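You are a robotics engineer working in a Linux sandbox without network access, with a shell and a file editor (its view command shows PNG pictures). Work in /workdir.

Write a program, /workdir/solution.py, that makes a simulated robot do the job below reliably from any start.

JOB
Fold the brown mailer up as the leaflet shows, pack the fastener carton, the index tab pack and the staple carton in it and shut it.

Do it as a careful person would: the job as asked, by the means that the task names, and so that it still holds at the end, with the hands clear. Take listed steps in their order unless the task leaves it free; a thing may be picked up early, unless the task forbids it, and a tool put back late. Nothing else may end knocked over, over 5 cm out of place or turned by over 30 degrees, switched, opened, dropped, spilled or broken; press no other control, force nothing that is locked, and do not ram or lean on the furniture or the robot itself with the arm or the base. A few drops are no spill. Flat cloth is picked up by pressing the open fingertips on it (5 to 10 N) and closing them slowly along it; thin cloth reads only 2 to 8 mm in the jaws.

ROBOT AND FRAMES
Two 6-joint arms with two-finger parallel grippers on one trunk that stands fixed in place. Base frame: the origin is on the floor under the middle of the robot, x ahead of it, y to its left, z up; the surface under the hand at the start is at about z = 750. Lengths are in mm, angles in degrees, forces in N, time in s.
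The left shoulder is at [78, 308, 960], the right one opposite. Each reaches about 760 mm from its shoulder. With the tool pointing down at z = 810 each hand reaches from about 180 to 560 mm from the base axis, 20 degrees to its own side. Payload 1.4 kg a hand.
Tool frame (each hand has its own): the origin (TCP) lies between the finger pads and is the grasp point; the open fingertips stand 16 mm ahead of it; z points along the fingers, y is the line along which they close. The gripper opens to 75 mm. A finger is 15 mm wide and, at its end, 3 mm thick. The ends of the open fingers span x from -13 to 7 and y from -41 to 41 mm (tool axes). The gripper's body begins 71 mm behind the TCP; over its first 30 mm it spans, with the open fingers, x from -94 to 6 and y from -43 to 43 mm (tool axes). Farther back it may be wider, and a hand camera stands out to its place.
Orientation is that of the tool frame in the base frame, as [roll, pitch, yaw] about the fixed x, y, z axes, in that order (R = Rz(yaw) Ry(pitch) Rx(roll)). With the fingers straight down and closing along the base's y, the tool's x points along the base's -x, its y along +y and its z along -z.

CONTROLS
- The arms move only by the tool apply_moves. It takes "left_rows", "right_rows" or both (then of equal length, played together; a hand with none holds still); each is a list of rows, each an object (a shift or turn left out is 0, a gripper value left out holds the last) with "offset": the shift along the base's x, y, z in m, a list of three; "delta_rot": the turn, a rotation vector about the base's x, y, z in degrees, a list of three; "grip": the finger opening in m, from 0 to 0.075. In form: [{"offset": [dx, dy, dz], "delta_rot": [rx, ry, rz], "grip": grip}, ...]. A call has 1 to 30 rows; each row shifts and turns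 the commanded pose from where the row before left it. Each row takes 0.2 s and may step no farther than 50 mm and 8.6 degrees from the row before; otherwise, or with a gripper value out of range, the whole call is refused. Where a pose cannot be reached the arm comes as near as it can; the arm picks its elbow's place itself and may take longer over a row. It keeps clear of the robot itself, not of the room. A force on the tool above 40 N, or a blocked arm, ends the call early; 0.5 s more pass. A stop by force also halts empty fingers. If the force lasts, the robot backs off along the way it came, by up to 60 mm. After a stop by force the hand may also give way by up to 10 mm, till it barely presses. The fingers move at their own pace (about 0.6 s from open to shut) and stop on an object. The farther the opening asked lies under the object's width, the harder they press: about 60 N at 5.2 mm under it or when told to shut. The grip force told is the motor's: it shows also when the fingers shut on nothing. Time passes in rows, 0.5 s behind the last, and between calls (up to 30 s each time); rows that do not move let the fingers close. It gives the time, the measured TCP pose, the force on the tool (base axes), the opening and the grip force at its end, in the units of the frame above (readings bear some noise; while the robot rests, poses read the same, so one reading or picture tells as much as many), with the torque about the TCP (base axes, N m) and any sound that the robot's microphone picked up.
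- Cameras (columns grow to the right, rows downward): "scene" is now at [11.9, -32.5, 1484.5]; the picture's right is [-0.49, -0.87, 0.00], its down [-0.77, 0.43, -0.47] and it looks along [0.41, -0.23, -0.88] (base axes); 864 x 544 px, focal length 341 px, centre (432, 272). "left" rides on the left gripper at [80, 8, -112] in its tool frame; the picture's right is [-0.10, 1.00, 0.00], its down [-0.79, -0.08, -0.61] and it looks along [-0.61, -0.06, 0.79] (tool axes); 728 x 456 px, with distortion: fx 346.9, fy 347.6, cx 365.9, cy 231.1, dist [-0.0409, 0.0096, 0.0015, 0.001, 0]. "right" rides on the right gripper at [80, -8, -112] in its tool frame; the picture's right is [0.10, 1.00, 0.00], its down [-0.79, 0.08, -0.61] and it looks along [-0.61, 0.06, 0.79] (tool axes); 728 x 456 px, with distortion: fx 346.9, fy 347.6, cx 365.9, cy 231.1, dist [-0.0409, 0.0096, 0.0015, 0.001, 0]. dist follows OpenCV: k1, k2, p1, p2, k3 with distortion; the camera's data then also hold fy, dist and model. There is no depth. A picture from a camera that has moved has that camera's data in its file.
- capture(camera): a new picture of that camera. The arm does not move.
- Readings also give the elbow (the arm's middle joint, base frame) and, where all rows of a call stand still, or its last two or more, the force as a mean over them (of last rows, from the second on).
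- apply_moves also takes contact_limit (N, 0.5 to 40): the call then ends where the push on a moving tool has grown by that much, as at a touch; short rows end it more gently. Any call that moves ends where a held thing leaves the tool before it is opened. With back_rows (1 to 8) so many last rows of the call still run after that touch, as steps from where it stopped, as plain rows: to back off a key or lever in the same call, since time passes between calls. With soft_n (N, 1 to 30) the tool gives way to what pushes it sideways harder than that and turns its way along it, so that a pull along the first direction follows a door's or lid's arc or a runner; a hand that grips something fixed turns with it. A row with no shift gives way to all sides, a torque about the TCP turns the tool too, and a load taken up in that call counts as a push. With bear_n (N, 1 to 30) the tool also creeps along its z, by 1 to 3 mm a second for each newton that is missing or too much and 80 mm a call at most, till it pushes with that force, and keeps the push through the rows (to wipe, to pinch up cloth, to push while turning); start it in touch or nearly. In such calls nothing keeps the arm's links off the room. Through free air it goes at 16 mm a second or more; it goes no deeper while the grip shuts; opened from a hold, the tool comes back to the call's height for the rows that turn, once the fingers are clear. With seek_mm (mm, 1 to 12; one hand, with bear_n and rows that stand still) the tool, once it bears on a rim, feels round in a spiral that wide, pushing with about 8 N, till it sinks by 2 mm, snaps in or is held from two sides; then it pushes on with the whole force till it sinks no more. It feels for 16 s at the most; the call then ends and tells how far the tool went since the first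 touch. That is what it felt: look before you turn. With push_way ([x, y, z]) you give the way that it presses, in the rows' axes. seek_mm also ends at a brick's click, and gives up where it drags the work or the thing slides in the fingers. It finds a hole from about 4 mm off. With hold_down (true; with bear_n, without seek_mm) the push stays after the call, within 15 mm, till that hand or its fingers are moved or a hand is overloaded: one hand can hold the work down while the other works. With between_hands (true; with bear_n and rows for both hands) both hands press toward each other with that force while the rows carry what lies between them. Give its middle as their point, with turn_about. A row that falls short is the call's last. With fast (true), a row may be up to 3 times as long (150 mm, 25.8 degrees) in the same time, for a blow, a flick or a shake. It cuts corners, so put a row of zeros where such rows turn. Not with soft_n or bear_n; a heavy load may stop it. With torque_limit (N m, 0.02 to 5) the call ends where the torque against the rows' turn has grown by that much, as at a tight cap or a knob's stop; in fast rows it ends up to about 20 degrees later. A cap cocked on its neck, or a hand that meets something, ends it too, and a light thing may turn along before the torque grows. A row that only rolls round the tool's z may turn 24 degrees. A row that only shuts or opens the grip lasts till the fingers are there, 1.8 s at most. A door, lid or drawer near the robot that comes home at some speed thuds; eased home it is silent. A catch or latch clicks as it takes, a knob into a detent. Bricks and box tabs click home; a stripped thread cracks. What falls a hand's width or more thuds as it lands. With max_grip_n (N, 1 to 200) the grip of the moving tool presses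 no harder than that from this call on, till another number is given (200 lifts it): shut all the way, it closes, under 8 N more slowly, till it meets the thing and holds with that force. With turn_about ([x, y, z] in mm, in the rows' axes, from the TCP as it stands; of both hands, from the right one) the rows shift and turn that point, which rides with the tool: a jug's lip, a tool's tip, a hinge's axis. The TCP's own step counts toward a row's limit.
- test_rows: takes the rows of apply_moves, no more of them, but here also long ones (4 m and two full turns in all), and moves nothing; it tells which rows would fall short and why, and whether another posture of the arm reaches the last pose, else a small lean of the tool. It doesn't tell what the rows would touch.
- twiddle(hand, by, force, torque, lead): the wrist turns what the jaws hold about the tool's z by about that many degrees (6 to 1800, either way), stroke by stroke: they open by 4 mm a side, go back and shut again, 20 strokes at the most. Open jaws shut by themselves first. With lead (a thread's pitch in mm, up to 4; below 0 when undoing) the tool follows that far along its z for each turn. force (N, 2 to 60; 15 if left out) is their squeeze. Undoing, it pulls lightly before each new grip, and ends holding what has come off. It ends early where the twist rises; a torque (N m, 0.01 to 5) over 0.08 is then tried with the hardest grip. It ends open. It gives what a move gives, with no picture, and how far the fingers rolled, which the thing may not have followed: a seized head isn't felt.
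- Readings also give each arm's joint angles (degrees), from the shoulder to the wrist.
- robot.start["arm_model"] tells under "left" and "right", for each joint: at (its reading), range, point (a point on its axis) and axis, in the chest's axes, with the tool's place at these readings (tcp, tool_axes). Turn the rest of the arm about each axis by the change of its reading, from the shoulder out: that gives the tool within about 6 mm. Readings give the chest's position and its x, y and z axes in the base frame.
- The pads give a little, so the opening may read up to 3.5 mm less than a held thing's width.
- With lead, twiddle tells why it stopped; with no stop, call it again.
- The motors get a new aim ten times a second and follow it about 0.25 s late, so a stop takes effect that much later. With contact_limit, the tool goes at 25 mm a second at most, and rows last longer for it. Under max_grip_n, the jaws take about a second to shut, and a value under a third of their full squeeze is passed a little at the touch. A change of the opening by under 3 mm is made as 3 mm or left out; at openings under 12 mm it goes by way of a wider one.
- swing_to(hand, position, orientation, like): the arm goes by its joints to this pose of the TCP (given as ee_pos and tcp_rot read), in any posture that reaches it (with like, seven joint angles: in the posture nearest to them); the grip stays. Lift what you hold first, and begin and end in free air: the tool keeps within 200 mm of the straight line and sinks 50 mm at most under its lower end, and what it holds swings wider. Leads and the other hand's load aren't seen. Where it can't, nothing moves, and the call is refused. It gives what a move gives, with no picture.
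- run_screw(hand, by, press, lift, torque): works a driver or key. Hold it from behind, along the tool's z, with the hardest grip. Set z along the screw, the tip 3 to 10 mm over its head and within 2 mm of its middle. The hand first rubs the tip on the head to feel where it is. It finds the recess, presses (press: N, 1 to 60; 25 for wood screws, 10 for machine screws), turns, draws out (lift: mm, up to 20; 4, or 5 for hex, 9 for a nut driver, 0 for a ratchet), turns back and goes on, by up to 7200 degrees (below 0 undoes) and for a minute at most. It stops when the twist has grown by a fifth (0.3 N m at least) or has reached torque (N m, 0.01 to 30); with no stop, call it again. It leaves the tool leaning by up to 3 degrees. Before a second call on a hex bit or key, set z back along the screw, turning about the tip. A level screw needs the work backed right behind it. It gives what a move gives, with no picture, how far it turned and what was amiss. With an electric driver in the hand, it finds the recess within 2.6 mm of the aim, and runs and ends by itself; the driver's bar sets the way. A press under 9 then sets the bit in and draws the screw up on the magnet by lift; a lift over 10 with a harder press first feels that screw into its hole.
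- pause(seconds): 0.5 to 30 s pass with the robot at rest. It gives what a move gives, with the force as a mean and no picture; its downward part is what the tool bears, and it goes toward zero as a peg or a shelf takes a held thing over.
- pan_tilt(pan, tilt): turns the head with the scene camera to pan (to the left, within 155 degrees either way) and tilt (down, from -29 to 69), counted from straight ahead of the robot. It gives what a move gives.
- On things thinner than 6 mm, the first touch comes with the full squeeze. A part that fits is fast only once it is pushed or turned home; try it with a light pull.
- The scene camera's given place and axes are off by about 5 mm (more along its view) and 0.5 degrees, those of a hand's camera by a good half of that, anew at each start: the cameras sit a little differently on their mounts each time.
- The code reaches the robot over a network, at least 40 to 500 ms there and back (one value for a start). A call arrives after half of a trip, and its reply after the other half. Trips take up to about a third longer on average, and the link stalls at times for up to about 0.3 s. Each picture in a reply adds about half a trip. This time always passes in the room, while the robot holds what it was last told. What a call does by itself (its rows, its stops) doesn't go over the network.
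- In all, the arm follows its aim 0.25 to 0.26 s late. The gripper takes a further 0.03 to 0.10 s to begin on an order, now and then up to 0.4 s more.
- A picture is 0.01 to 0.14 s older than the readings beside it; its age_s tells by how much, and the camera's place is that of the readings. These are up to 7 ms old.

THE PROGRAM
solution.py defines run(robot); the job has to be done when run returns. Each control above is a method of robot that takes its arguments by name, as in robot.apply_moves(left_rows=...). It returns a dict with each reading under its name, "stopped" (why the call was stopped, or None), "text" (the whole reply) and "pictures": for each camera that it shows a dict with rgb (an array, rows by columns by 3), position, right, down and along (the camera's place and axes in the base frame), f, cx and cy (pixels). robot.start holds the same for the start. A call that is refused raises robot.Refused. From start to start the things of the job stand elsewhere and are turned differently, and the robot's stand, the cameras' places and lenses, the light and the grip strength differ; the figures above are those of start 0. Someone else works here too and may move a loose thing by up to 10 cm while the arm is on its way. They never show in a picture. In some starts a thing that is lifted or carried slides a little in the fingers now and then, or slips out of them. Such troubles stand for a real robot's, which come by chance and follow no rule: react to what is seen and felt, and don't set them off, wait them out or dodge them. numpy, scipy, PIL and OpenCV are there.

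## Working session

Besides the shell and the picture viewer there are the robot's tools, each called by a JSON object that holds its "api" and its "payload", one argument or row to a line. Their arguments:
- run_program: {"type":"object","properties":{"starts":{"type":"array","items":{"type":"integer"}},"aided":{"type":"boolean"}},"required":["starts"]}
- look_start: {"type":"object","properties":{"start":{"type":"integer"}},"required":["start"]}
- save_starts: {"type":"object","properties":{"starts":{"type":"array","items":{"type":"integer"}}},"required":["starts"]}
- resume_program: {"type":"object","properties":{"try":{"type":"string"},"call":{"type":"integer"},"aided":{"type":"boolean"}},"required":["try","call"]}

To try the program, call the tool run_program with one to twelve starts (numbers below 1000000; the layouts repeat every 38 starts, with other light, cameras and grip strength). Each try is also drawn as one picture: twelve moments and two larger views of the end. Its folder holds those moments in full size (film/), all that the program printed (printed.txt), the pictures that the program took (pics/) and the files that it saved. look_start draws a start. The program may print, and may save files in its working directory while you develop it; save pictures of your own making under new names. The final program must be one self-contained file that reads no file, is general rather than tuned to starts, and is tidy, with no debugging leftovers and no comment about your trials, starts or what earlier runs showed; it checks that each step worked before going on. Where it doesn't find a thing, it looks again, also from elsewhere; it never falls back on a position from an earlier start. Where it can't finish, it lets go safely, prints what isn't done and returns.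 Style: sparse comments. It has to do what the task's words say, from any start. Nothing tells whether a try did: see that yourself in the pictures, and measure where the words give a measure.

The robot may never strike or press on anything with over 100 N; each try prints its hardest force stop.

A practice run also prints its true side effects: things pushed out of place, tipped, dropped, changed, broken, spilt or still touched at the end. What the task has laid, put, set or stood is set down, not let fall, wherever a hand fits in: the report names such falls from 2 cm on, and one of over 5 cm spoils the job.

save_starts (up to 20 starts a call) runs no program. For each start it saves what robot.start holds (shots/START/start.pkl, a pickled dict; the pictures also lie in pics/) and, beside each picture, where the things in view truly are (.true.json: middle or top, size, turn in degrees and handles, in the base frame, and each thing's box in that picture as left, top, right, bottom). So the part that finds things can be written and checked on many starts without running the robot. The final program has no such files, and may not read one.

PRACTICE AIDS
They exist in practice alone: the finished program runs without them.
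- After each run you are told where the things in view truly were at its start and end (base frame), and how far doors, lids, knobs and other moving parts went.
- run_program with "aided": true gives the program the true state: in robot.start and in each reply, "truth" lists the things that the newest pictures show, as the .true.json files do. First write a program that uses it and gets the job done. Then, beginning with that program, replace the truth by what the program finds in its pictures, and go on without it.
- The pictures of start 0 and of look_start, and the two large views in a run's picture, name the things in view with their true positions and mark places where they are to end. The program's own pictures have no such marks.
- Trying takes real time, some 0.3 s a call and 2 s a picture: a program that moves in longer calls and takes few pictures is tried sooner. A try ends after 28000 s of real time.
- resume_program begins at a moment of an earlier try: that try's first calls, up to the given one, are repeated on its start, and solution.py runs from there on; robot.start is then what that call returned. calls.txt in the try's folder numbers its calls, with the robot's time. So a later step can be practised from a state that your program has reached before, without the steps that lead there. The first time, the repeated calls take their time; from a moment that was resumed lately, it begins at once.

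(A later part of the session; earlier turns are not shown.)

{"api": "run_program", "payload": {
  "starts": [120,121,122,123,124,125],
  "aided": true
}}

```text
start 120: the program ran to its end; ended at 873 s after 379 calls; force stops 0; side effects: none; picture: runs/077_start120/film.png
truly, at the start (base frame, mm): brown mailer middle [433.0, -245.0, 751.0], turned -97.0 degrees; fastener carton middle [390.0, 190.0, 766.0], turned -93.0 degrees; brown mailer inside top [436.0, -246.0, 753.0], turned -97.0 degrees; index tab pack middle [475.0, 190.0, 766.0], turned -90.0 degrees; staple carton middle [560.0, 190.0, 766.0], turned -87.0 degrees; brown mailer left front ear middle [356.0, -120.0, 751.0], turned to -0.0 degrees (shut 90.0, open 0.0); brown mailer front wall middle [341.0, -234.0, 751.0], turned to 0.0 degrees (shut 90.0, open 0.0); brown mailer left outer wall middle [448.0, -118.0, 751.0], turned to -0.0 degrees (shut 90.0, open 0.0); brown mailer left wall top middle [452.0, -80.0, 751.0], turned to 0.0 degrees (shut 90.0, open 0.0); brown mailer left inner wall middle [456.0, -43.0, 751.0], turned to 0.0 degrees (shut 90.0, open 0.0); brown mailer right front ear middle [329.0, -349.0, 751.0], turned to -0.0 degrees (shut 90.0, open 0.0); brown mailer left back ear middle [536.0, -141.0, 751.0], turned to 0.0 degrees (shut 90.0, open 0.0); brown mailer back wall middle [524.0, -256.0, 751.0], turned to -0.0 degrees (shut 90.0, open 0.0); brown mailer right outer wall middle [417.0, -372.0, 751.0], turned to -0.0 degrees (shut 90.0, open 0.0); brown mailer right wall top middle [413.0, -410.0, 751.0], turned to 0.0 degrees (shut 90.0, open 0.0); brown mailer right back ear middle [509.0, -370.0, 751.0], turned to 0.0 degrees (shut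 90.0, open 0.0)
truly, at the end (base frame, mm): brown mailer middle [399.0, -236.0, 752.0], turned -47.0 degrees; fastener carton middle [390.0, 190.0, 766.0], turned -93.0 degrees; brown mailer inside top [402.0, -234.0, 753.0], turned -47.0 degrees; index tab pack middle [475.0, 190.0, 766.0], turned -90.0 degrees; staple carton middle [560.0, 190.0, 766.0], turned -87.0 degrees; brown mailer front wall middle [332.0, -299.0, 752.0], turned to -0.4 degrees (shut 90.0, open 0.0); brown mailer right front ear middle [412.0, -383.0, 752.0], turned to -0.0 degrees (shut 90.0, open 0.0); brown mailer left front ear middle [253.0, -214.0, 752.0], turned to 0.1 degrees (shut 90.0, open 0.0); brown mailer right outer wall middle [486.0, -330.0, 752.0], turned to 0.0 degrees (shut 90.0, open 0.0); brown mailer right wall top middle [512.0, -357.0, 752.0], turned to -0.1 degrees (shut 90.0, open 0.0); brown mailer right inner wall middle [538.0, -384.0, 752.0], turned to 0.0 degrees (shut 90.0, open 0.0); brown mailer left outer wall middle [311.0, -143.0, 752.0], turned to 0.1 degrees (shut 90.0, open 0.0); cleaning drawer middle [413.0, -600.0, 637.0], slid to 0.0 (shut 0.0, open 270.0); brown mailer left wall top middle [285.0, -116.0, 752.0], turned to -0.1 degrees (shut 90.0, open 0.0); brown mailer right back ear middle [544.0, -258.0, 752.0], turned to 0.0 degrees (shut 90.0, open 0.0); brown mailer back wall middle [466.0, -173.0, 752.0], turned to 0.1 degrees (shut 90.0, open 0.0)
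truly, parts that move: brown mailer left front ear turns from 90 (shut) to 0 (open) degrees: -0 at the start, -0 to 0.9 on the way, 0.1 at the end; brown mailer front wall turns from 90 (shut) to 0 (open) degrees: 0 at the start, -0.7 to 0 on the way, -0.4 at the end; brown mailer left outer wall turns from 90 (shut) to 0 (open) degrees: -0 at the start, -0 to 0.1 on the way, 0.1 at the end; brown mailer left wall top turns from 90 (shut) to 0 (open) degrees: 0 at the start, -0.1 to 0 on the way, -0.1 at the end; brown mailer left inner wall turns from 90 (shut) to 0 (open) degrees: 0 at the start, -0.1 to 0 on the way, 0 at the end; brown mailer right front ear turns from 90 (shut) to 0 (open) degrees: -0 at the start, -0.1 to 0.1 on the way, -0 at the end; brown mailer left back ear turns from 90 (shut) to 0 (open) degrees: 0 at the start, 0 to 0.1 on the way, 0.1 at the end; brown mailer back wall turns from 90 (shut) to 0 (open) degrees: -0 at the start, -0 to 0.2 on the way, 0.1 at the end

start 121: the program ran to its end; ended at 787 s after 354 calls; force stops 0; side effects: none; picture: runs/077_start121/film.png
truly, at the start (base frame, mm): brown mailer middle [325.0, -214.0, 751.0], turned -99.0 degrees; fastener carton middle [340.0, 140.0, 766.0], turned -93.0 degrees; brown mailer inside top [329.0, -215.0, 753.0], turned -99.0 degrees; index tab pack middle [425.0, 140.0, 766.0], turned -90.0 degrees; staple carton middle [510.0, 140.0, 766.0], turned -87.0 degrees; brown mailer back wall middle [416.0, -229.0, 751.0], turned to -0.0 degrees (shut 90.0, open 0.0); brown mailer left outer wall middle [346.0, -88.0, 751.0], turned to -0.0 degrees (shut 90.0, open 0.0); brown mailer left back ear middle [433.0, -115.0, 751.0], turned to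 0.0 degrees (shut 90.0, open 0.0); brown mailer front wall middle [235.0, -200.0, 751.0], turned to 0.0 degrees (shut 90.0, open 0.0); brown mailer left wall top middle [352.0, -51.0, 751.0], turned to 0.0 degrees (shut 90.0, open 0.0); brown mailer left front ear middle [254.0, -86.0, 751.0], turned to -0.0 degrees (shut 90.0, open 0.0); brown mailer left inner wall middle [358.0, -14.0, 751.0], turned to 0.0 degrees (shut 90.0, open 0.0); brown mailer right outer wall middle [305.0, -341.0, 751.0], turned to -0.0 degrees (shut 90.0, open 0.0); brown mailer lid middle [505.0, -244.0, 751.0], turned to -0.0 degrees (shut 90.0, open 0.0); brown mailer right back ear middle [396.0, -343.0, 751.0], turned to 0.0 degrees (shut 90.0, open 0.0); brown mailer left lid wing middle [523.0, -137.0, 751.0], turned to 0.0 degrees (shut 90.0, open 0.0)
truly, at the end (base frame, mm): brown mailer middle [391.0, -240.0, 752.0], turned -47.0 degrees; fastener carton middle [340.0, 140.0, 766.0], turned -93.0 degrees; brown mailer inside top [394.0, -237.0, 753.0], turned -47.0 degrees; index tab pack middle [425.0, 140.0, 766.0], turned -90.0 degrees; staple carton middle [510.0, 140.0, 766.0], turned -87.0 degrees; brown mailer front wall middle [323.0, -302.0, 752.0], turned to -0.4 degrees (shut 90.0, open 0.0); brown mailer right front ear middle [402.0, -387.0, 752.0], turned to 0.0 degrees (shut 90.0, open 0.0); brown mailer left front ear middle [246.0, -216.0, 752.0], turned to 0.0 degrees (shut 90.0, open 0.0); brown mailer right outer wall middle [477.0, -334.0, 752.0], turned to 0.0 degrees (shut 90.0, open 0.0); brown mailer right wall top middle [503.0, -362.0, 752.0], turned to -0.1 degrees (shut 90.0, open 0.0); brown mailer right inner wall middle [528.0, -390.0, 752.0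], turned to 0.1 degrees (shut 90.0, open 0.0); brown mailer left outer wall middle [304.0, -146.0, 752.0], turned to 0.1 degrees (shut 90.0, open 0.0); brown mailer left wall top middle [279.0, -118.0, 752.0], turned to -0.1 degrees (shut 90.0, open 0.0); cleaning drawer middle [363.0, -650.0, 637.0], slid to 0.0 (shut 0.0, open 270.0); brown mailer right back ear middle [536.0, -264.0, 752.0], turned to 0.1 degrees (shut 90.0, open 0.0); brown mailer back wall middle [459.0, -178.0, 752.0], turned to 0.1 degrees (shut 90.0, open 0.0)
truly, parts that move: brown mailer back wall turns from 90 (shut) to 0 (open) degrees: -0 at the start, -0 to 0.3 on the way, 0.1 at the end; brown mailer left outer wall turns from 90 (shut) to 0 (open) degrees: -0 at the start, -0 to 0.2 on the way, 0.1 at the end; brown mailer left back ear turns from 90 (shut) to 0 (open) degrees: 0 at the start, 0 to 0.1 on the way, 0.1 at the end; brown mailer front wall turns from 90 (shut) to 0 (open) degrees: 0 at the start, -0.7 to 0 on the way, -0.4 at the end; brown mailer left wall top turns from 90 (shut) to 0 (open) degrees: 0 at the start, -0.2 to 0 on the way, -0.1 at the end; brown mailer left front ear turns from 90 (shut) to 0 (open) degrees: -0 at the start, -0 to -0 on the way, 0 at the end; brown mailer left inner wall turns from 90 (shut) to 0 (open) degrees: 0 at the start, -0.1 to 0 on the way, -0 at the end; brown mailer right outer wall turns from 90 (shut) to 0 (open) degrees: -0 at the start, -0 to 0.1 on the way, 0 at the end

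start 122: the program ran to its end; ended at 1355 s after 588 calls; force stops 0; side effects: mailer left side is still touched; mailer left inner is still touched; mailer right roll is still touched; picture: runs/077_start122/film.png
truly, at the start (base frame, mm): brown mailer middle [457.0, -180.0, 751.0], turned -45.0 degrees; fastener carton middle [440.0, 190.0, 766.0], turned -93.0 degrees; brown mailer inside top [460.0, -177.0, 753.0], turned -45.0 degrees; index tab pack middle [525.0, 190.0, 766.0], turned -90.0 degrees; staple carton middle [610.0, 190.0, 766.0], turned -87.0 degrees; brown mailer left front ear middle [311.0, -163.0, 751.0], turned to -0.0 degrees (shut 90.0, open 0.0); brown mailer left outer wall middle [366.0, -90.0, 751.0], turned to -0.0 degrees (shut 90.0, open 0.0); brown mailer left wall top middle [339.0, -64.0, 751.0], turned to 0.0 degrees (shut 90.0, open 0.0); brown mailer left inner wall middle [313.0, -37.0, 751.0], turned to 0.0 degrees (shut 90.0, open 0.0); brown mailer front wall middle [393.0, -245.0, 751.0], turned to 0.0 degrees (shut 90.0, open 0.0); brown mailer left back ear middle [438.0, -34.0, 751.0], turned to 0.0 degrees (shut 90.0, open 0.0); goods board middle [525.0, 190.0, 754.0], turned -90.0 degrees; brown mailer back wall middle [522.0, -115.0, 751.0], turned to -0.0 degrees (shut 90.0, open 0.0); brown mailer left lid wing middle [509.0, 25.0, 751.0], turned to 0.0 degrees (shut 90.0, open 0.0); brown mailer right front ear middle [476.0, -326.0, 751.0], turned to -0.0 degrees (shut 90.0, open 0.0); stationery drawer middle [464.0, 200.0, 637.0], slid to 0.0 (shut 0.0, open 270.0)
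truly, at the end (base frame, mm): brown mailer middle [387.0, -111.0, 751.0], turned -95.0 degrees; brown mailer inside top [391.0, -111.0, 753.0], turned -95.0 degrees; staple carton middle [610.0, 190.0, 766.0], turned -87.0 degrees; brown mailer left outer wall middle [394.0, -18.0, 786.0], turned to 90.3 degrees (shut 90.0, open 0.0); brown mailer right inner wall middle [380.0, -197.0, 787.0], turned to 96.8 degrees (shut 90.0, open 0.0); brown mailer right outer wall middle [379.0, -204.0, 786.0], turned to 90.3 degrees (shut 90.0, open 0.0); brown mailer right back ear middle [412.0, -203.0, 786.0], turned to 89.8 degrees (shut 90.0, open 0.0); brown mailer left front ear middle [361.0, -19.0, 785.0], turned to 89.9 degrees (shut 90.0, open 0.0); brown mailer right wall top middle [379.0, -200.0, 821.0], turned to 82.6 degrees (shut 90.0, open 0.0); brown mailer right front ear middle [347.0, -198.0, 785.0], turned to 89.8 degrees (shut 90.0, open 0.0); brown mailer back wall middle [445.0, -116.0, 786.0], turned to 87.8 degrees (shut 90.0, open 0.0); brown mailer left lid wing middle [458.0, -9.0, 876.0], turned to 0.1 degrees (shut 90.0, open 0.0); brown mailer front wall middle [328.0, -106.0, 786.0], turned to 88.2 degrees (shut 90.0, open 0.0); brown mailer right lid wing middle [441.0, -223.0, 876.0], turned to 0.0 degrees (shut 90.0, open 0.0); brown mailer lid middle [449.0, -116.0, 876.0], turned to -0.7 degrees (shut 90.0, open 0.0); brown mailer tuck flap middle [454.0, -116.0, 963.0], turned to 0.1 degrees (shut 90.0, open 0.0)
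truly, parts that move: brown mailer left front ear turns from 90 (shut) to 0 (open) degrees: -0 at the start, -57.7 to 157 on the way, 89.9 at the end; brown mailer left outer wall turns from 90 (shut) to 0 (open) degrees: -0 at the start, -0.9 to 90.4 on the way, 90.3 at the end; brown mailer left wall top turns from 90 (shut) to 0 (open) degrees: 0 at the start, -0.2 to 98.2 on the way, 85.3 at the end; brown mailer left inner wall turns from 90 (shut) to 0 (open) degrees: 0 at the start, -0.2 to 107.2 on the way, 95.1 at the end; brown mailer front wall turns from 90 (shut) to 0 (open) degrees: 0 at the start, -0.5 to 154.9 on the way, 88.2 at the end; brown mailer left back ear turns from 90 (shut) to 0 (open) degrees: 0 at the start, 0 to 162.6 on the way, 89.9 at the end; brown mailer back wall turns from 90 (shut) to 0 (open) degrees: -0 at the start, -0 to 92.4 on the way, 87.8 at the end; brown mailer left lid wing turns from 90 (shut) to 0 (open) degrees: 0 at the start, 0 to 0.1 on the way, 0.1 at the end

start 123: the program ran to its end; ended at 659 s after 339 calls; force stops 0; side effects: none; picture: runs/077_start123/film.png
truly, at the start (base frame, mm): brown mailer middle [469.0, -154.0, 751.0], turned -89.0 degrees; fastener carton middle [446.0, 197.0, 766.0], turned -95.0 degrees; brown mailer inside top [473.0, -154.0, 753.0], turned -89.0 degrees; index tab pack middle [531.0, 195.0, 766.0], turned -91.0 degrees; staple carton middle [616.0, 193.0, 766.0], turned -88.0 degrees; brown mailer front wall middle [378.0, -155.0, 751.0], turned to 0.0 degrees (shut 90.0, open 0.0); brown mailer left front ear middle [377.0, -40.0, 751.0], turned to -0.0 degrees (shut 90.0, open 0.0); brown mailer right front ear middle [380.0, -271.0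, 751.0], turned to -0.0 degrees (shut 90.0, open 0.0); brown mailer left outer wall middle [468.0, -26.0, 751.0], turned to -0.0 degrees (shut 90.0, open 0.0); brown mailer left wall top middle [467.0, 12.0, 751.0], turned to 0.0 degrees (shut 90.0, open 0.0); brown mailer left inner wall middle [467.0, 49.0, 751.0], turned to 0.0 degrees (shut 90.0, open 0.0); brown mailer right outer wall middle [471.0, -282.0, 751.0], turned to -0.0 degrees (shut 90.0, open 0.0); brown mailer back wall middle [562.0, -153.0, 751.0], turned to -0.0 degrees (shut 90.0, open 0.0); brown mailer left back ear middle [559.0, -37.0, 751.0], turned to 0.0 degrees (shut 90.0, open 0.0); brown mailer right wall top middle [472.0, -320.0, 751.0], turned to 0.0 degrees (shut 90.0, open 0.0); brown mailer right inner wall middle [472.0, -357.0, 751.0], turned to 0.0 degrees (shut 90.0, open 0.0)
truly, at the end (base frame, mm): brown mailer middle [377.0, -108.0, 751.0], turned -94.0 degrees; fastener carton middle [446.0, 197.0, 766.0], turned -95.0 degrees; brown mailer inside top [381.0, -108.0, 753.0], turned -94.0 degrees; index tab pack middle [531.0, 195.0, 766.0], turned -91.0 degrees; staple carton middle [616.0, 193.0, 766.0], turned -88.0 degrees; brown mailer right lid wing middle [432.0, -219.0, 876.0], turned to 0.0 degrees (shut 90.0, open 0.0); brown mailer right wall top middle [371.0, -198.0, 821.0], turned to 78.0 degrees (shut 90.0, open 0.0); brown mailer right front ear middle [338.0, -196.0, 785.0], turned to 89.5 degrees (shut 90.0, open 0.0); brown mailer right outer wall middle [371.0, -201.0, 786.0], turned to 89.7 degrees (shut 90.0, open 0.0); brown mailer right inner wall middle [371.0, -194.0, 788.0], turned to 101.3 degrees (shut 90.0, open 0.0); brown mailer right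 back ear middle [404.0, -200.0, 785.0], turned to 89.5 degrees (shut 90.0, open 0.0); brown mailer tuck flap middle [443.0, -112.0, 963.0], turned to 0.0 degrees (shut 90.0, open 0.0); brown mailer front wall middle [319.0, -104.0, 786.0], turned to 88.5 degrees (shut 90.0, open 0.0); brown mailer lid middle [439.0, -112.0, 876.0], turned to -0.9 degrees (shut 90.0, open 0.0); cleaning drawer middle [463.0, -600.0, 637.0], slid to 0.0 (shut 0.0, open 270.0); goods board middle [531.0, 195.0, 754.0], turned -91.0 degrees
truly, parts that move: brown mailer front wall turns from 90 (shut) to 0 (open) degrees: 0 at the start, 0 to 154.7 on the way, 88.5 at the end; brown mailer left front ear turns from 90 (shut) to 0 (open) degrees: -0 at the start, -57 to 160.2 on the way, 89.7 at the end; brown mailer right front ear turns from 90 (shut) to 0 (open) degrees: -0 at the start, -51.8 to 162.6 on the way, 89.5 at the end; brown mailer left outer wall turns from 90 (shut) to 0 (open) degrees: -0 at the start, -1.5 to 90.4 on the way, 89.6 at the end; brown mailer left wall top turns from 90 (shut) to 0 (open) degrees: 0 at the start, -0.3 to 98.1 on the way, 84.9 at the end; brown mailer left inner wall turns from 90 (shut) to 0 (open) degrees: 0 at the start, -0.1 to 108.9 on the way, 94.5 at the end; brown mailer right outer wall turns from 90 (shut) to 0 (open) degrees: -0 at the start, -0 to 90.4 on the way, 89.7 at the end; brown mailer back wall turns from 90 (shut) to 0 (open) degrees: -0 at the start, -0 to 89.5 on the way, 88.1 at the end

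start 124: the program ran to its end; ended at 561 s after 271 calls; force stops 1, the hardest at 40 N; side effects: none; picture: runs/077_start124/film.png
truly, at the start (base frame, mm): brown mailer middle [385.0, -183.0, 751.0], turned -72.0 degrees; fastener carton middle [339.0, 251.0, 766.0], turned -95.0 degrees; brown mailer inside top [388.0, -182.0, 753.0], turned -72.0 degrees; index tab pack middle [424.0, 249.0, 766.0], turned -91.0 degrees; staple carton middle [509.0, 247.0, 766.0], turned -88.0 degrees; brown mailer left front ear middle [263.0, -101.0, 751.0], turned to -0.0 degrees (shut 90.0, open 0.0); brown mailer left outer wall middle [345.0, -62.0, 751.0], turned to -0.0 degrees (shut 90.0, open 0.0); brown mailer left wall top middle [333.0, -26.0, 751.0], turned to 0.0 degrees (shut 90.0, open 0.0); brown mailer left inner wall middle [322.0, 10.0, 751.0], turned to 0.0 degrees (shut 90.0, open 0.0); brown mailer front wall middle [297.0, -212.0, 751.0], turned to 0.0 degrees (shut 90.0, open 0.0); brown mailer left back ear middle [435.0, -45.0, 751.0], turned to 0.0 degrees (shut 90.0, open 0.0); goods board middle [424.0, 249.0, 754.0], turned -91.0 degrees; brown mailer back wall middle [472.0, -155.0, 751.0], turned to -0.0 degrees (shut 90.0, open 0.0); brown mailer left lid wing middle [525.0, -25.0, 751.0], turned to 0.0 degrees (shut 90.0, open 0.0); brown mailer right front ear middle [334.0, -321.0, 751.0], turned to -0.0 degrees (shut 90.0, open 0.0); brown mailer right outer wall middle [424.0, -305.0, 751.0], turned to -0.0 degrees (shut 90.0, open 0.0)
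truly, at the end (base frame, mm): brown mailer middle [399.0, -237.0, 752.0], turned -48.0 degrees; fastener carton middle [339.0, 251.0, 766.0], turned -95.0 degrees; brown mailer inside top [402.0, -235.0, 753.0], turned -48.0 degrees; index tab pack middle [424.0, 249.0, 766.0], turned -91.0 degrees; staple carton middle [509.0, 247.0, 766.0], turned -88.0 degrees; brown mailer front wall middle [331.0, -298.0, 752.0], turned to -0.2 degrees (shut 90.0, open 0.0); brown mailer right front ear middle [408.0, -384.0, 752.0], turned to -0.0 degrees (shut 90.0, open 0.0); brown mailer left front ear middle [255.0, -211.0, 752.0], turned to -0.0 degrees (shut 90.0, open 0.0); goods board middle [424.0, 249.0, 754.0], turned -91.0 degrees; brown mailer right outer wall middle [484.0, -333.0, 752.0], turned to 0.0 degrees (shut 90.0, open 0.0); brown mailer right wall top middle [509.0, -361.0, 752.0], turned to -0.1 degrees (shut 90.0, open 0.0); cleaning drawer middle [364.0, -550.0, 637.0], slid to 0.0 (shut 0.0, open 270.0); brown mailer right inner wall middle [534.0, -389.0, 752.0], turned to 0.0 degrees (shut 90.0, open 0.0); brown mailer left outer wall middle [314.0, -141.0, 752.0], turned to 0.0 degrees (shut 90.0, open 0.0); stationery drawer middle [364.0, 250.0, 637.0], slid to 0.0 (shut 0.0, open 270.0); brown mailer left wall top middle [289.0, -113.0, 752.0], turned to -0.1 degrees (shut 90.0, open 0.0)
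truly, parts that move: brown mailer left front ear turns from 90 (shut) to 0 (open) degrees: -0 at the start, -0.1 to -0 on the way, -0 at the end; brown mailer left outer wall turns from 90 (shut) to 0 (open) degrees: -0 at the start, -0 to 0.1 on the way, 0 at the end; brown mailer left wall top turns from 90 (shut) to 0 (open) degrees: 0 at the start, -0.1 to 0 on the way, -0.1 at the end; brown mailer left inner wall turns from 90 (shut) to 0 (open) degrees: 0 at the start, -0.1 to 0 on the way, -0 at the end; brown mailer front wall turns from 90 (shut) to 0 (open) degrees: 0 at the start, -0.6 to 0.2 on the way, -0.2 at the end; brown mailer left back ear turns from 90 (shut) to 0 (open) degrees: 0 at the start, 0 to 0.1 on the way, 0.1 at the end; brown mailer back wall turns from 90 (shut) to 0 (open) degrees: -0 at the start, -0 to 0.2 on the way, 0.1 at the end; brown mailer left lid wing turns from 90 (shut) to 0 (open) degrees: 0 at the start, 0 to 0.1 on the way, 0.1 at the end

start 125: the program ran to its end; ended at 533 s after 261 calls; force stops 2, the hardest at 40 N; side effects: none; picture: runs/077_start125/film.png
truly, at the start (base frame, mm): brown mailer middle [436.0, -132.0, 751.0], turned -90.0 degrees; fastener carton middle [390.0, 290.0, 766.0], turned -93.0 degrees; brown mailer inside top [440.0, -132.0, 753.0], turned -90.0 degrees; index tab pack middle [475.0, 290.0, 766.0], turned -90.0 degrees; staple carton middle [560.0, 290.0, 766.0], turned -87.0 degrees; brown mailer left front ear middle [345.0, -16.0, 751.0], turned to -0.0 degrees (shut 90.0, open 0.0); brown mailer front wall middle [344.0, -132.0, 751.0], turned to 0.0 degrees (shut 90.0, open 0.0); brown mailer left inner wall middle [435.0, 72.0, 751.0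], turned to 0.0 degrees (shut 90.0, open 0.0); goods board middle [475.0, 290.0, 754.0], turned -90.0 degrees; brown mailer left outer wall middle [435.0, -4.0, 751.0], turned to -0.0 degrees (shut 90.0, open 0.0); brown mailer left wall top middle [435.0, 34.0, 751.0], turned to 0.0 degrees (shut 90.0, open 0.0); brown mailer right front ear middle [345.0, -247.0, 751.0], turned to -0.0 degrees (shut 90.0, open 0.0); brown mailer right outer wall middle [436.0, -260.0, 751.0], turned to -0.0 degrees (shut 90.0, open 0.0); brown mailer left back ear middle [526.0, -16.0, 751.0], turned to 0.0 degrees (shut 90.0, open 0.0); brown mailer back wall middle [528.0, -131.0, 751.0], turned to -0.0 degrees (shut 90.0, open 0.0); stationery drawer middle [414.0, 300.0, 637.0], slid to 0.0 (shut 0.0, open 270.0)
truly, at the end (base frame, mm): brown mailer middle [394.0, -224.0, 752.0], turned -48.0 degrees; fastener carton middle [390.0, 290.0, 766.0], turned -93.0 degrees; brown mailer inside top [397.0, -221.0, 753.0], turned -48.0 degrees; index tab pack middle [475.0, 290.0, 766.0], turned -90.0 degrees; staple carton middle [560.0, 290.0, 766.0], turned -87.0 degrees; brown mailer right front ear middle [403.0, -371.0, 752.0], turned to -0.0 degrees (shut 90.0, open 0.0); brown mailer front wall middle [326.0, -285.0, 752.0], turned to -0.3 degrees (shut 90.0, open 0.0); brown mailer left front ear middle [250.0, -198.0, 752.0], turned to -0.0 degrees (shut 90.0, open 0.0); brown mailer right outer wall middle [479.0, -320.0, 752.0], turned to 0.1 degrees (shut 90.0, open 0.0); brown mailer right wall top middle [504.0, -348.0, 752.0], turned to -0.2 degrees (shut 90.0, open 0.0); brown mailer right inner wall middle [529.0, -376.0, 752.0], turned to 0.0 degrees (shut 90.0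, open 0.0); cleaning drawer middle [414.0, -500.0, 637.0], slid to 0.0 (shut 0.0, open 270.0); goods board middle [475.0, 290.0, 754.0], turned -90.0 degrees; brown mailer left outer wall middle [309.0, -129.0, 752.0], turned to 0.1 degrees (shut 90.0, open 0.0); brown mailer left wall top middle [284.0, -100.0, 752.0], turned to -0.1 degrees (shut 90.0, open 0.0); brown mailer right back ear middle [539.0, -250.0, 752.0], turned to 0.0 degrees (shut 90.0, open 0.0)
truly, parts that move: brown mailer left front ear turns from 90 (shut) to 0 (open) degrees: -0 at the start, -0.2 to 0.3 on the way, -0 at the end; brown mailer front wall turns from 90 (shut) to 0 (open) degrees: 0 at the start, -0.7 to 0 on the way, -0.3 at the end; brown mailer left inner wall turns from 90 (shut) to 0 (open) degrees: 0 at the start, 0 to 0.1 on the way, -0 at the end; brown mailer left outer wall turns from 90 (shut) to 0 (open) degrees: -0 at the start, -0 to 0.3 on the way, 0.1 at the end; brown mailer left wall top turns from 90 (shut) to 0 (open) degrees: 0 at the start, -0.1 to 0 on the way, -0.1 at the end; brown mailer right front ear turns from 90 (shut) to 0 (open) degrees: -0 at the start, -0.1 to 0.1 on the way, -0 at the end; brown mailer right outer wall turns from 90 (shut) to 0 (open) degrees: -0 at the start, -0 to 0.1 on the way, 0.1 at the end; brown mailer left back ear turns from 90 (shut) to 0 (open) degrees: 0 at the start, 0 to 0.1 on the way, 0.1 at the end
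```

```bash
cd /workdir && cp old/solution_074.py solution.py; for d in runs/077_*; do echo "== $d peels: $(grep -E 'loaded|peeled' $d/out.txt | sed -E 's/^#[0-9]+ [0-9]+s //; s/: M=[0-9,-]+ -?[0-9]+//; s/ (lo|ro)=.*//; s/ +L\[.*//' | tr '\n' ';')"; grep -E '^(Trouble|TB|Not done|FAULT|The mailer|== checkpoint s[678])' $d/out.txt | cut -c1-150; done
```

```text
== runs/077_start120 peels: loaded -0.5 t0;peeled 73 145 t0;loaded -0.4 t0;peeled 83 149 t0;loaded -0.6 t0;peeled 82 148 t0;loaded -0.8 t0;peeled 82 148 t0;loaded -0.1 t0;peeled 82 149 t0;loaded -0.3 t0;peeled 83 151 t0;loaded 0.0 t0;peeled 84 154 t0;loaded -0.7 t0;peeled 85 154 t0;loaded -0.7 t0;peeled 86 149 t0;loaded -1.0 t0;peeled 83 150 t0;loaded -0.3 t0;peeled 79 152 t0;loaded -0.7 t0;peeled 123 155 t0;loaded -0.4 t0;peeled 84 154 t0;loaded -0.5 t0;peeled 118 154 t0;loaded -0.7 t0;peeled 122 155 t0;loaded -0.9 t0;peeled 119 154 t0;
TB peel:461 < crease_front_wall:474 < wrapped:70
Trouble with the front wall: the card does not come off the table.
TB peel:461 < crease_front_wall:474 < wrapped:70
Trouble with the front wall: the card does not come off the table.
TB peel:461 < crease_front_wall:474 < wrapped:70
Trouble with the front wall: the card does not come off the table.
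TB peel:461 < crease_front_wall:474 < wrapped:70
Trouble with the front wall: the card does not come off the table.
Not done: the front wall, the left back ear, the left front ear, the right front ear, the right back ear, the back wall and the left side, the right s
== runs/077_start121 peels: loaded 0.4 t0;peeled 88 146 t0;loaded 0.6 t0;peeled 83 143 t0;loaded 0.5 t0;peeled 120 144 t0;loaded 0.3 t0;peeled 128 146 t0;loaded 0.7 t0;peeled 132 148 t0;loaded 0.3 t0;peeled 131 150 t0;loaded 0.3 t0;peeled 136 150 t0;loaded 0.6 t0;peeled 134 152 t0;loaded 0.4 t0;peeled 134 153 t0;loaded 0.5 t0;peeled 132 152 t0;loaded 0.4 t0;peeled 141 156 t0;loaded 0.4 t0;peeled 141 155 t0;loaded 0.6 t0;peeled 137 155 t0;loaded 0.5 t0;peeled 142 155 t0;loaded 0.2 t0;peeled 142 155 t0;loaded 0.6 t0;peeled 139 153 t0;
TB peel:461 < crease_front_wall:474 < wrapped:70
Trouble with the front wall: the card does not come off the table.
TB peel:461 < crease_front_wall:474 < wrapped:70
Trouble with the front wall: the card does not come off the table.
TB peel:461 < crease_front_wall:474 < wrapped:70
Trouble with the front wall: the card does not come off the table.
TB peel:461 < crease_front_wall:474 < wrapped:70
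Trouble with the front wall: the card does not come off the table.
Not done: the front wall, the left back ear, the left front ear, the right front ear, the right back ear, the back wall and the left side, the right s
== runs/077_start122 peels: loaded -6.2 t0;peeled 148 152 t0;loaded -5.5 t0;peeled 151 154 t0;loaded -3.6 t0;peeled 149 153 t0;loaded 1.7 t0;peeled 151 154 t0;loaded 2.0 t0;peeled 155 156 t0;loaded -4.4 t0;peeled 90 157 t0;loaded -4.5 t0;peeled 103 156 t0;loaded 1.7 t0;peeled 145 156 t0;loaded 2.1 t0;peeled 156 158 t0;loaded 1.7 t0;peeled 122 157 t0;loaded 1.7 t0;peeled 119 157 t0;loaded 1.9 t0;peeled 120 157 t0;loaded -3.8 t0;peeled 222 17 t38 F=8.7 B=37.4;
TB peel:461 < crease_front_wall:474 < wrapped:70
Trouble with the front wall: the card does not come off the table.
TB peel:461 < crease_front_wall:474 < wrapped:70
Trouble with the front wall: the card does not come off the table.
TB peel:461 < crease_front_wall:474 < wrapped:70
Trouble with the front wall: the card does not come off the table.
== checkpoint s6 at call 462
FAULT deafL
TB roll_side:673 < fold_left_side:709 < fold_left_side:26 < wrapped:70
Trouble with the back wall and the left side: the tabs of the left wall do not click home.
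== checkpoint s7 at call 545
== checkpoint s8 at call 588
The mailer is folded, packed and shut.
== runs/077_start123 peels: loaded -4.2 t0;peeled 213 12 t38 F=8.6 B=38.3;
== checkpoint s6 at call 214
== checkpoint s7 at call 288
FAULT curlR
TB roll_side:673 < fold_right_side:725 < wrapped:70
Trouble with the right side: the tabs of the right wall do not click home.
== checkpoint s8 at call 339
The mailer is folded, packed and shut.
== runs/077_start124 peels: loaded -4.7 t0;peeled 89 146 t0;loaded -4.9 t0;peeled 93 150 t0;loaded -3.2 t0;peeled 132 151 t0;loaded -5.1 t0;peeled 141 151 t0;loaded -5.1 t0;loaded -5.1 t0;peeled 152 153 t0;loaded -5.2 t0;peeled 149 153 t0;loaded 1.5 t0;peeled 149 154 t0;loaded 1.4 t0;peeled 148 154 t0;loaded -6.4 t0;peeled 150 153 t0;loaded 1.6 t0;peeled 148 153 t0;loaded -7.0 t0;peeled 148 151 t0;loaded -4.9 t0;peeled 145 154 t0;
TB peel:461 < crease_front_wall:474 < wrapped:70
Trouble with the front wall: the card does not come off the table.
TB send:104 < play:67 < both:118 < move:115 < peel:449 < crease_front_wall:474 < wrapped:70
Trouble with the front wall: stopped in row 18 (left hand): the force on the tool passed its limit at 40 N (the readings are from after the stop); the
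TB peel:461 < crease_front_wall:474 < wrapped:70
Trouble with the front wall: the card does not come off the table.
TB peel:461 < crease_front_wall:474 < wrapped:70
Trouble with the front wall: the card does not come off the table.
Not done: the front wall, the left back ear, the left front ear, the right front ear, the right back ear, the back wall and the left side, the right s
== runs/077_start125 peels: loaded -1.7 t0;peeled 101 149 t0;loaded -1.5 t0;peeled 121 149 t0;loaded -1.4 t0;peeled 126 147 t0;loaded -1.6 t0;peeled 122 148 t0;loaded -1.1 t0;peeled 124 147 t0;loaded -1.5 t0;peeled 117 149 t0;loaded -1.3 t0;peeled 115 150 t0;loaded -1.5 t0;peeled 129 152 t0;loaded -1.0 t0;loaded -1.5 t0;peeled 130 152 t0;loaded -1.5 t0;
TB peel:461 < crease_front_wall:474 < wrapped:70
Trouble with the front wall: the card does not come off the table.
TB peel:461 < crease_front_wall:474 < wrapped:70
Trouble with the front wall: the card does not come off the table.
TB send:104 < play:67 < both:118 < move:115 < peel:449 < crease_front_wall:474 < wrapped:70
Trouble with the front wall: stopped in row 19 (left hand): the force on the tool passed its limit at 40 N (the readings are from after the stop); the
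TB send:104 < play:67 < both:118 < move:115 < peel:449 < crease_front_wall:474 < wrapped:70
Trouble with the front wall: stopped in row 18 (left hand): the force on the tool passed its limit at 40 N (the readings are from after the stop); the
Not done: the front wall, the left back ear, the left front ear, the right front ear, the right back ear, the back wall and the left side, the right s
```

```bash
cd /workdir && ls && ls src old | tail -60 && wc -l src/*.py solution.py && cmp solution.py old/solution_074.py && echo same
```

```text
dev
old
pics
runs
shots
solution.py
src
start0
old:
solution_065.py
solution_074.py
src1
src_060
src_061
src_062
src_063
src_064
src_066
src_069
src_073
src_074

src:
__pycache__
a_base.py
b_box.py
c_cam.py
d_rig.py
dbg.py
e_job.py
   254 src/a_base.py
    75 src/b_box.py
   413 src/c_cam.py
   216 src/d_rig.py
   122 src/dbg.py
  1061 src/e_job.py
  1920 solution.py
  4061 total
same
```

```bash
cd /workdir && diff -ru old/src_074 src | head -500
```

```text
Binary files old/src_074/__pycache__/c_cam.cpython-313.pyc and src/__pycache__/c_cam.cpython-313.pyc differ
Binary files old/src_074/__pycache__/d_rig.cpython-313.pyc and src/__pycache__/d_rig.cpython-313.pyc differ
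Binary files old/src_074/__pycache__/e_job.cpython-313.pyc and src/__pycache__/e_job.cpython-313.pyc differ
diff -ru old/src_074/c_cam.py src/c_cam.py
--- old/src_074/c_cam.py	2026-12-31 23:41:10.099851736 +0000
+++ src/c_cam.py	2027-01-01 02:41:20.253017271 +0000
@@ -358,7 +358,9 @@
 def guesses(name):
     """The ways that a fold may lie, with those that go along with it."""
     if name == 'back':
-        return [{'base': a * tipped, 'back': a} for tipped, most in ((0, 100), (1, 45)) for a in range(0, most, 3)]
+        return [{'base': a * tipped, 'back': a} for tipped, most in ((0, 100), (1, 60)) for a in range(0, most, 3)]
+    if name.endswith('outer'):
+        return [dict(zip(family(name), way)) for way in ((0, 0, 0), (6, 3, 3), (25, 5, 5), (50, 5, 5), (50, 55, 60), (90, 90, 90))]
     if name == 'lid':
         return [{'lid': a, 'flap': np.interp(a, (70, 84), (63, 90))} for a in range(-9, 100, 3)]
     return [{name: a} for a in range(-39, 125, 3)]
@@ -389,8 +391,8 @@
     mask = cv2.morphologyEx(mask.astype(np.uint8), cv2.MORPH_OPEN, np.ones((2, 2), np.uint8))
     glare = (view.soft[..., 2] > 140) & (view.soft[..., 2] > .88 * view.soft[..., 0])
     best = (4.5, None)
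-    for joined in (mask, mask | glare):
-        labels = cv2.connectedComponents(cv2.dilate(joined, np.ones((3, 3), np.uint8)))[1] * mask
+    for joined, bridge in ((mask, 3), (mask | glare, 3), (mask, 9), (mask, 19)):
+        labels = cv2.connectedComponents(cv2.dilate(joined, np.ones((bridge, bridge), np.uint8)))[1] * mask
         for k in 1 + np.flatnonzero(np.bincount(labels.ravel())[1:] > 40):
             hull = cv2.convexHull(np.argwhere(labels == k)[:, ::-1].astype(np.float32))[:, 0] - .5
             centre, (a, b), turn = cv2.minAreaRect(view.on_level(hull, level + size[2])[:, :2].astype(np.float32))
diff -ru old/src_074/d_rig.py src/d_rig.py
--- old/src_074/d_rig.py	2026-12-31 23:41:10.101001606 +0000
+++ src/d_rig.py	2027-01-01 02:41:20.252340241 +0000
@@ -37,11 +37,13 @@
 
     def call(self, name, **args):
         try:
-            return getattr(self.robot, name)(**args)
+            reply = getattr(self.robot, name)(**args)
         except self.robot.Refused as refusal:
             for arm in self.arms.values():
                 arm.stay()
             raise Trouble(f'{name} was refused: {refusal}') from None
+        self.clicks += sum(line.count('click') for line in reply['text'].split('\n') if line.startswith('heard'))
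+        return reply
 
     def here(self, hand):
         arm = self.arms[hand]
@@ -108,7 +110,6 @@
     def take(self, reply):
         for arm in self.arms.values():
             arm.read(reply)
-        self.clicks += sum(line.count('click') for line in reply['text'].split('\n') if line.startswith('heard'))
 
     def move(self, hand, *stops):
         self.both({hand: stops})
diff -ru old/src_074/e_job.py src/e_job.py
--- old/src_074/e_job.py	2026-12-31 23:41:10.101025086 +0000
+++ src/e_job.py	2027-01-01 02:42:03.689428512 +0000
@@ -194,10 +194,15 @@
     def locate(self, *loose, unsure=()):
         """Measures the mailer's place and some folds; those in unsure may lie anywhere."""
         view = self.picture()
-        M, folds, share = fit = fit_mailer(view, self.M, self.folds, loose)
+        M, folds, share = fit_mailer(view, self.M, self.folds, loose)
         if share < .5 and not self.held:
-            moved = fit_mailer(view, seek_mailer(view, self.M, self.folds), self.folds, loose)
-            M, folds, share = moved if moved[2] > 1.3 * share else fit
+            best = 1.3 * share
+            for way in [{}] + [way for name in unsure[:1] for way in guesses(name)[::4]]:
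+                tried = {**self.folds, **way}
+                moved = fit_mailer(view, seek_mailer(view, self.M, tried), tried, tuple({**dict.fromkeys(loose), **way}))
+                if moved[2] > best:
+                    M, folds, share = moved
+                    best = share
         for name in unsure:
             ways = guesses(name)
             part = family(next(iter(ways[0])))
@@ -243,7 +248,7 @@
         """Brings a hand through the air to above a stop."""
         if apply(self.rig.arms[hand].goal, TIP)[2] < TABLE + CLEAR - 3:
             self.rise(hand)
-        self.rig.swing({hand: (self.aloft(hand, stop.T, CLEAR), stop.grip)})
+        self.rig.swing({hand: (self.aloft(hand, shifted(stop.T, (0, 0, 22)), CLEAR), stop.grip)})
 
     def pin(self, hand, u, v, pose, force):
         """Holds the card down on the table with a shut hand."""
@@ -304,18 +309,36 @@
                 self.rise(hand)
             elif name:
                 self.let_go(hand)
-            if name == 'front' and self.folds['right outer']:
+            if name == 'front' and self.folds['right inner'] > 80:
                 self.rig.move(hand, To(self.gate(s)))
         self.park(*hands)
         # Left alone, the blank tips up rather than lift its lid off the table.
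         if not self.held and self.folds['back'] < 20:
             self.folds['base'] = self.folds['back']
 
+    def tip_back(self):
+        """Presses a mailer that has tipped over onto its lid back down by its right side."""
+        self.rig.arms['right'].point = TIP
+        stops = [self.to('right', self.spot('base', 140, 0, share * self.folds['base'], z)[0], (0, 8, 90), 0, speed=30)
+                 for share, z in ((1, 25), (1, CARD), (.6, CARD), (.3, CARD), (0, CARD), (0, CARD), (0, 25))]
+        self.over('right', stops[0])
+        self.rig.move('right', *stops)
+        self.folds['base'] = 0
+        self.rise('right')
+        self.park('right')
+        self.locate(unsure=('back',))
+
     def hold_blank(self, hand):
         """Holds the blank flat by its front wall and turns it for the other hand."""
         if self.held.get(hand) != 'front':
             self.free(*HANDS)
             self.locate('base', 'back', 'front')
+            if self.folds['base'] > 27:
+                self.tip_back()
+            if hand == 'left' and self.M[1, 3] < self.home[1, 3] - 30:
+                self.hold_blank('right')
+                self.free('right')
+                self.locate('base', 'back', 'front')
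             self.pinch(hand, 'front', *((32, -102, astride(100)) if hand == 'right' else (-50, -102, astride(60))))
             # Where the wall leans in, its ears dip as they swing and catch on the side walls.
             self.carry(hand, self.M, base=0, front=min(self.folds['front'], 88))
@@ -395,7 +418,7 @@
 
     def peel(self, u, force=10, angle=40):
         """Tips the front half up by the friction of a fingertip on its cut edge; it stays a little off the table."""
-        rig, edge, R = self.rig, vec(u, -126.2, 0), stance(6, 6, -6)
+        rig, edge, R = self.rig, vec(u, -126.2, 0), stance(6, 13, -6)
         base, pin = PANELS['base'], rig.here('left')
         out, lever = base.out, (edge - base.pivot) @ base.out
         rig.arms['right'].point = vec(6, 20 * np.sign(R[:, 1] @ out), 16)
@@ -406,7 +429,7 @@
         def pressing(a, speed):
             T = base.fold(a)
             push = T[:3, :3] @ (-force * np.interp(a, (0, 9), (.7, 1)) * out + (0, 0, min(a / 7, 1.4)))
-            return self.to('right', apply(T, edge), rx(a / 2) @ R, push=push, speed=speed)
+            return self.to('right', apply(T, edge), rx(a / 3) @ R, push=push, speed=speed)
 
         def support(view, a):
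             M, folds, _ = fit_mailer(view, self.M, {**self.folds, 'base': a, 'back': a, 'front': a / 4}, ('base', 'back', 'front'))
@@ -429,12 +452,12 @@
                 view = self.picture()
                 self.note(f'peeled {support(view, angle - 3):.0f} {support(view, 0):.0f}', view=view)
             rig.both({'right': [To(rig.arms['right'].goal, speed=12)], 'left': [braced(0)]})
-            rig.move('right', self.to('right', edge + 9 * out + (0, 0, 10), rx(17) @ R, speed=50))
+            rig.move('right', self.to('right', edge + 9 * out + (0, 0, 10), rx(10) @ R, speed=50))
             if view and support(view, angle - 3) > support(view, 0):
                 self.folds['back'] = 13
                 return
             self.locate(unsure=('back',))
-            self.folds['base'], force = 0, 1.06 * force
+            self.folds['base'] = 0
         raise Trouble('the card does not come off the table')
 
     def crease_front_wall(self):
@@ -565,7 +588,7 @@
         self.press('right', 6)
         for _ in range(6):
             view = self.locate('back', 'front', 'left outer')
-            self.folds['back'] = max(np.arange(60, 97, .5), key=lambda a: Edges(
+            self.folds['back'] = max(np.arange(30, 97, .5), key=lambda a: Edges(
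                 view, self.M, {**self.folds, 'back': a}, ('lid', 'flap', 'left wing')).score())
             self.note(f'back {self.folds["back"]}')
             off = 87.7 - self.folds['back']
@@ -573,7 +596,10 @@
                 break
             turn = self.M @ PANELS['back'].fold(np.clip(off, -4, 4)) @ inv(self.M)
             self.rig.move('right', To(turn @ arm.goal, push=arm.push, speed=20))
-        if abs(off) > 3.5:
+        if abs(off) > 3.5 or arm.opening < .5:
+            if arm.opening > .5:
+                # Let go upright, the wall would fling the mailer over onto its lid.
+                self.carry('right', self.M, press=2, back=min(self.folds['back'], 52))
             raise Trouble('the back wall does not stand upright')
 
     def side_stop(self, s, u, z, tu, tv, opening=0, push=(0, 0, 0), speed=50):
@@ -585,6 +611,8 @@
         """One hand tilts the box, which lifts a side's far edge off the table; the other puts its fingertips under it."""
         rig, hand, holder, finger = self.rig, SIDE[s], SIDE[-s], partial(self.side_stop, s)
         rig.arms[hand].point = TIP
+        if self.folds[hand + ' top'] > 30:
+            return
         held, before = rig.here(holder), self.where(holder)
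         edge = self.M @ frame((-s * 93, 0, 0))
         tilted = edge @ frame(R=ry(-s * 4.5)) @ inv(edge) @ held.T
@@ -609,14 +637,23 @@
             p = apply(T, (s * (np.interp(a, (10, 70), (222, 205)) + np.interp(rolled, (90, 170), (0, 14))), 0, -1.5))
             return finger(s * p[0], p[2], tu, tv, opening, force * T[:3, 2], 35)
 
-        rig.move(hand, *[on_wall(a, min(a, 12), np.interp(a, (0, 90), (33, 24)), np.interp(a, (0, 70), (10, 32)), 0, 1.2)
-                         for a in np.linspace(8, 90, 8)])
-        self.note('upright', 'scene')
         # Aiming past upright keeps the outer wall from falling back; the inner wall would then drag the ears in.
         stops = [on_wall(a, rolled, tu, 34, opening, np.interp(rolled, (30, 50, 130), (4, 3.3, 3)))
                  for a, rolled, tu, opening in ((90, 30, 24, 0), (90, 45, 24, 20), (92, 60, 23, 55), (93, 75, 22, 62),
                                                 (94, 90, 20, 62), (94.5, 110, 16, 56), (92, 130, 8, 46))]
-        rig.move(hand, *stops[:4])
+        if self.folds[top] > 30:
+            # A side that has sprung open again is gathered up from outside.
+            beside = To(shifted(stops[4].T, s * 52 * self.M[:3, 0]), stops[4].grip, speed=60)
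+            self.over(hand, beside)
+            rig.move(hand, beside)
+            self.note('beside', 'scene')
+            rig.move(hand, To(stops[4].T, speed=30))
+            self.note('gathered', 'scene')
+        else:
+            rig.move(hand, *[on_wall(a, min(a, 12), np.interp(a, (0, 90), (33, 24)), np.interp(a, (0, 70), (10, 32)), 0, 1.2)
+                             for a in np.linspace(8, 90, 8)])
+            self.note('upright', 'scene')
+            rig.move(hand, *stops[:4])
         added = 0
         for stop in stops[4:]:
             added = rig.follow(hand, stop, unit(stop.push), max(added, 0), within=12)
@@ -661,6 +698,8 @@
             arm.point, rig.squeeze = TIP, 200
 
     def fold_left_side(self):
+        if self.folds['left inner'] > 80:
+            return
         self.free('right')
         self.hold_blank('left')
         self.raise_back_wall()
@@ -671,6 +710,8 @@
         self.grip_wall('left')
 
     def fold_right_side(self):
+        if self.folds['right inner'] > 80:
+            return
         walls = ('back', 'front', 'right back ear', 'right front ear')
         self.free('right')
         self.locate(*walls)
@@ -963,11 +1004,16 @@
         rig.squeeze = 200
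         for s, hand in sorted(SIDE.items(), key=lambda item: item[1] in self.held):
             arm = rig.arms[hand]
+            if near(arm.goal, PARK[hand], 3, 2):
+                continue
+            with suppress(Trouble):
+                self.let_go(hand, np.clip(arm.opening + 16, 24, 75))
+            with suppress(Trouble):
+                # Till a side holds the back wall up, the mailer may tip and lift its front wall high.
+                self.rise(hand, height=CLEAR if self.folds['left inner'] > 80 else 150)
             with suppress(Trouble):
-                if not near(arm.goal, PARK[hand], 3, 2):
-                    self.let_go(hand, np.clip(arm.opening + 16, 24, 75))
-                    aside = s * max(170 - s * self.where(hand)[0], 0) * self.M[:3, 0]
-                    rig.move(hand, To(self.aloft(hand, shifted(arm.goal, aside), CLEAR)))
+                aside = s * max(170 - s * self.where(hand)[0], 0) * self.M[:3, 0]
+                rig.move(hand, To(self.aloft(hand, shifted(arm.goal, aside), CLEAR)))
             with suppress(Trouble):
                 self.park(hand)
         self.held.clear()
@@ -981,8 +1027,8 @@
                 ('the left front ear', lambda: self.crease_front_ear(-1), ('left front ear',)),
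                 ('the right front ear', lambda: self.crease_front_ear(1), ('right front ear',)),
                 ('the right back ear', lambda: self.crease_back_ear(1), ('right back ear',)),
-                ('the back wall and the left side', self.fold_left_side, ('back',)),
-                ('the right side', self.fold_right_side, ()),
+                ('the back wall and the left side', self.fold_left_side, ('back', 'left outer')),
+                ('the right side', self.fold_right_side, ('right outer',)),
                 *[(f'packing the {name}', lambda name=name: self.pack(name), ()) for name in GOODS],
                 ('the right wing', lambda: self.crease_wing(1), ('right wing',)),
                 ('the tuck flap', self.crease_flap, ('flap',)),
```

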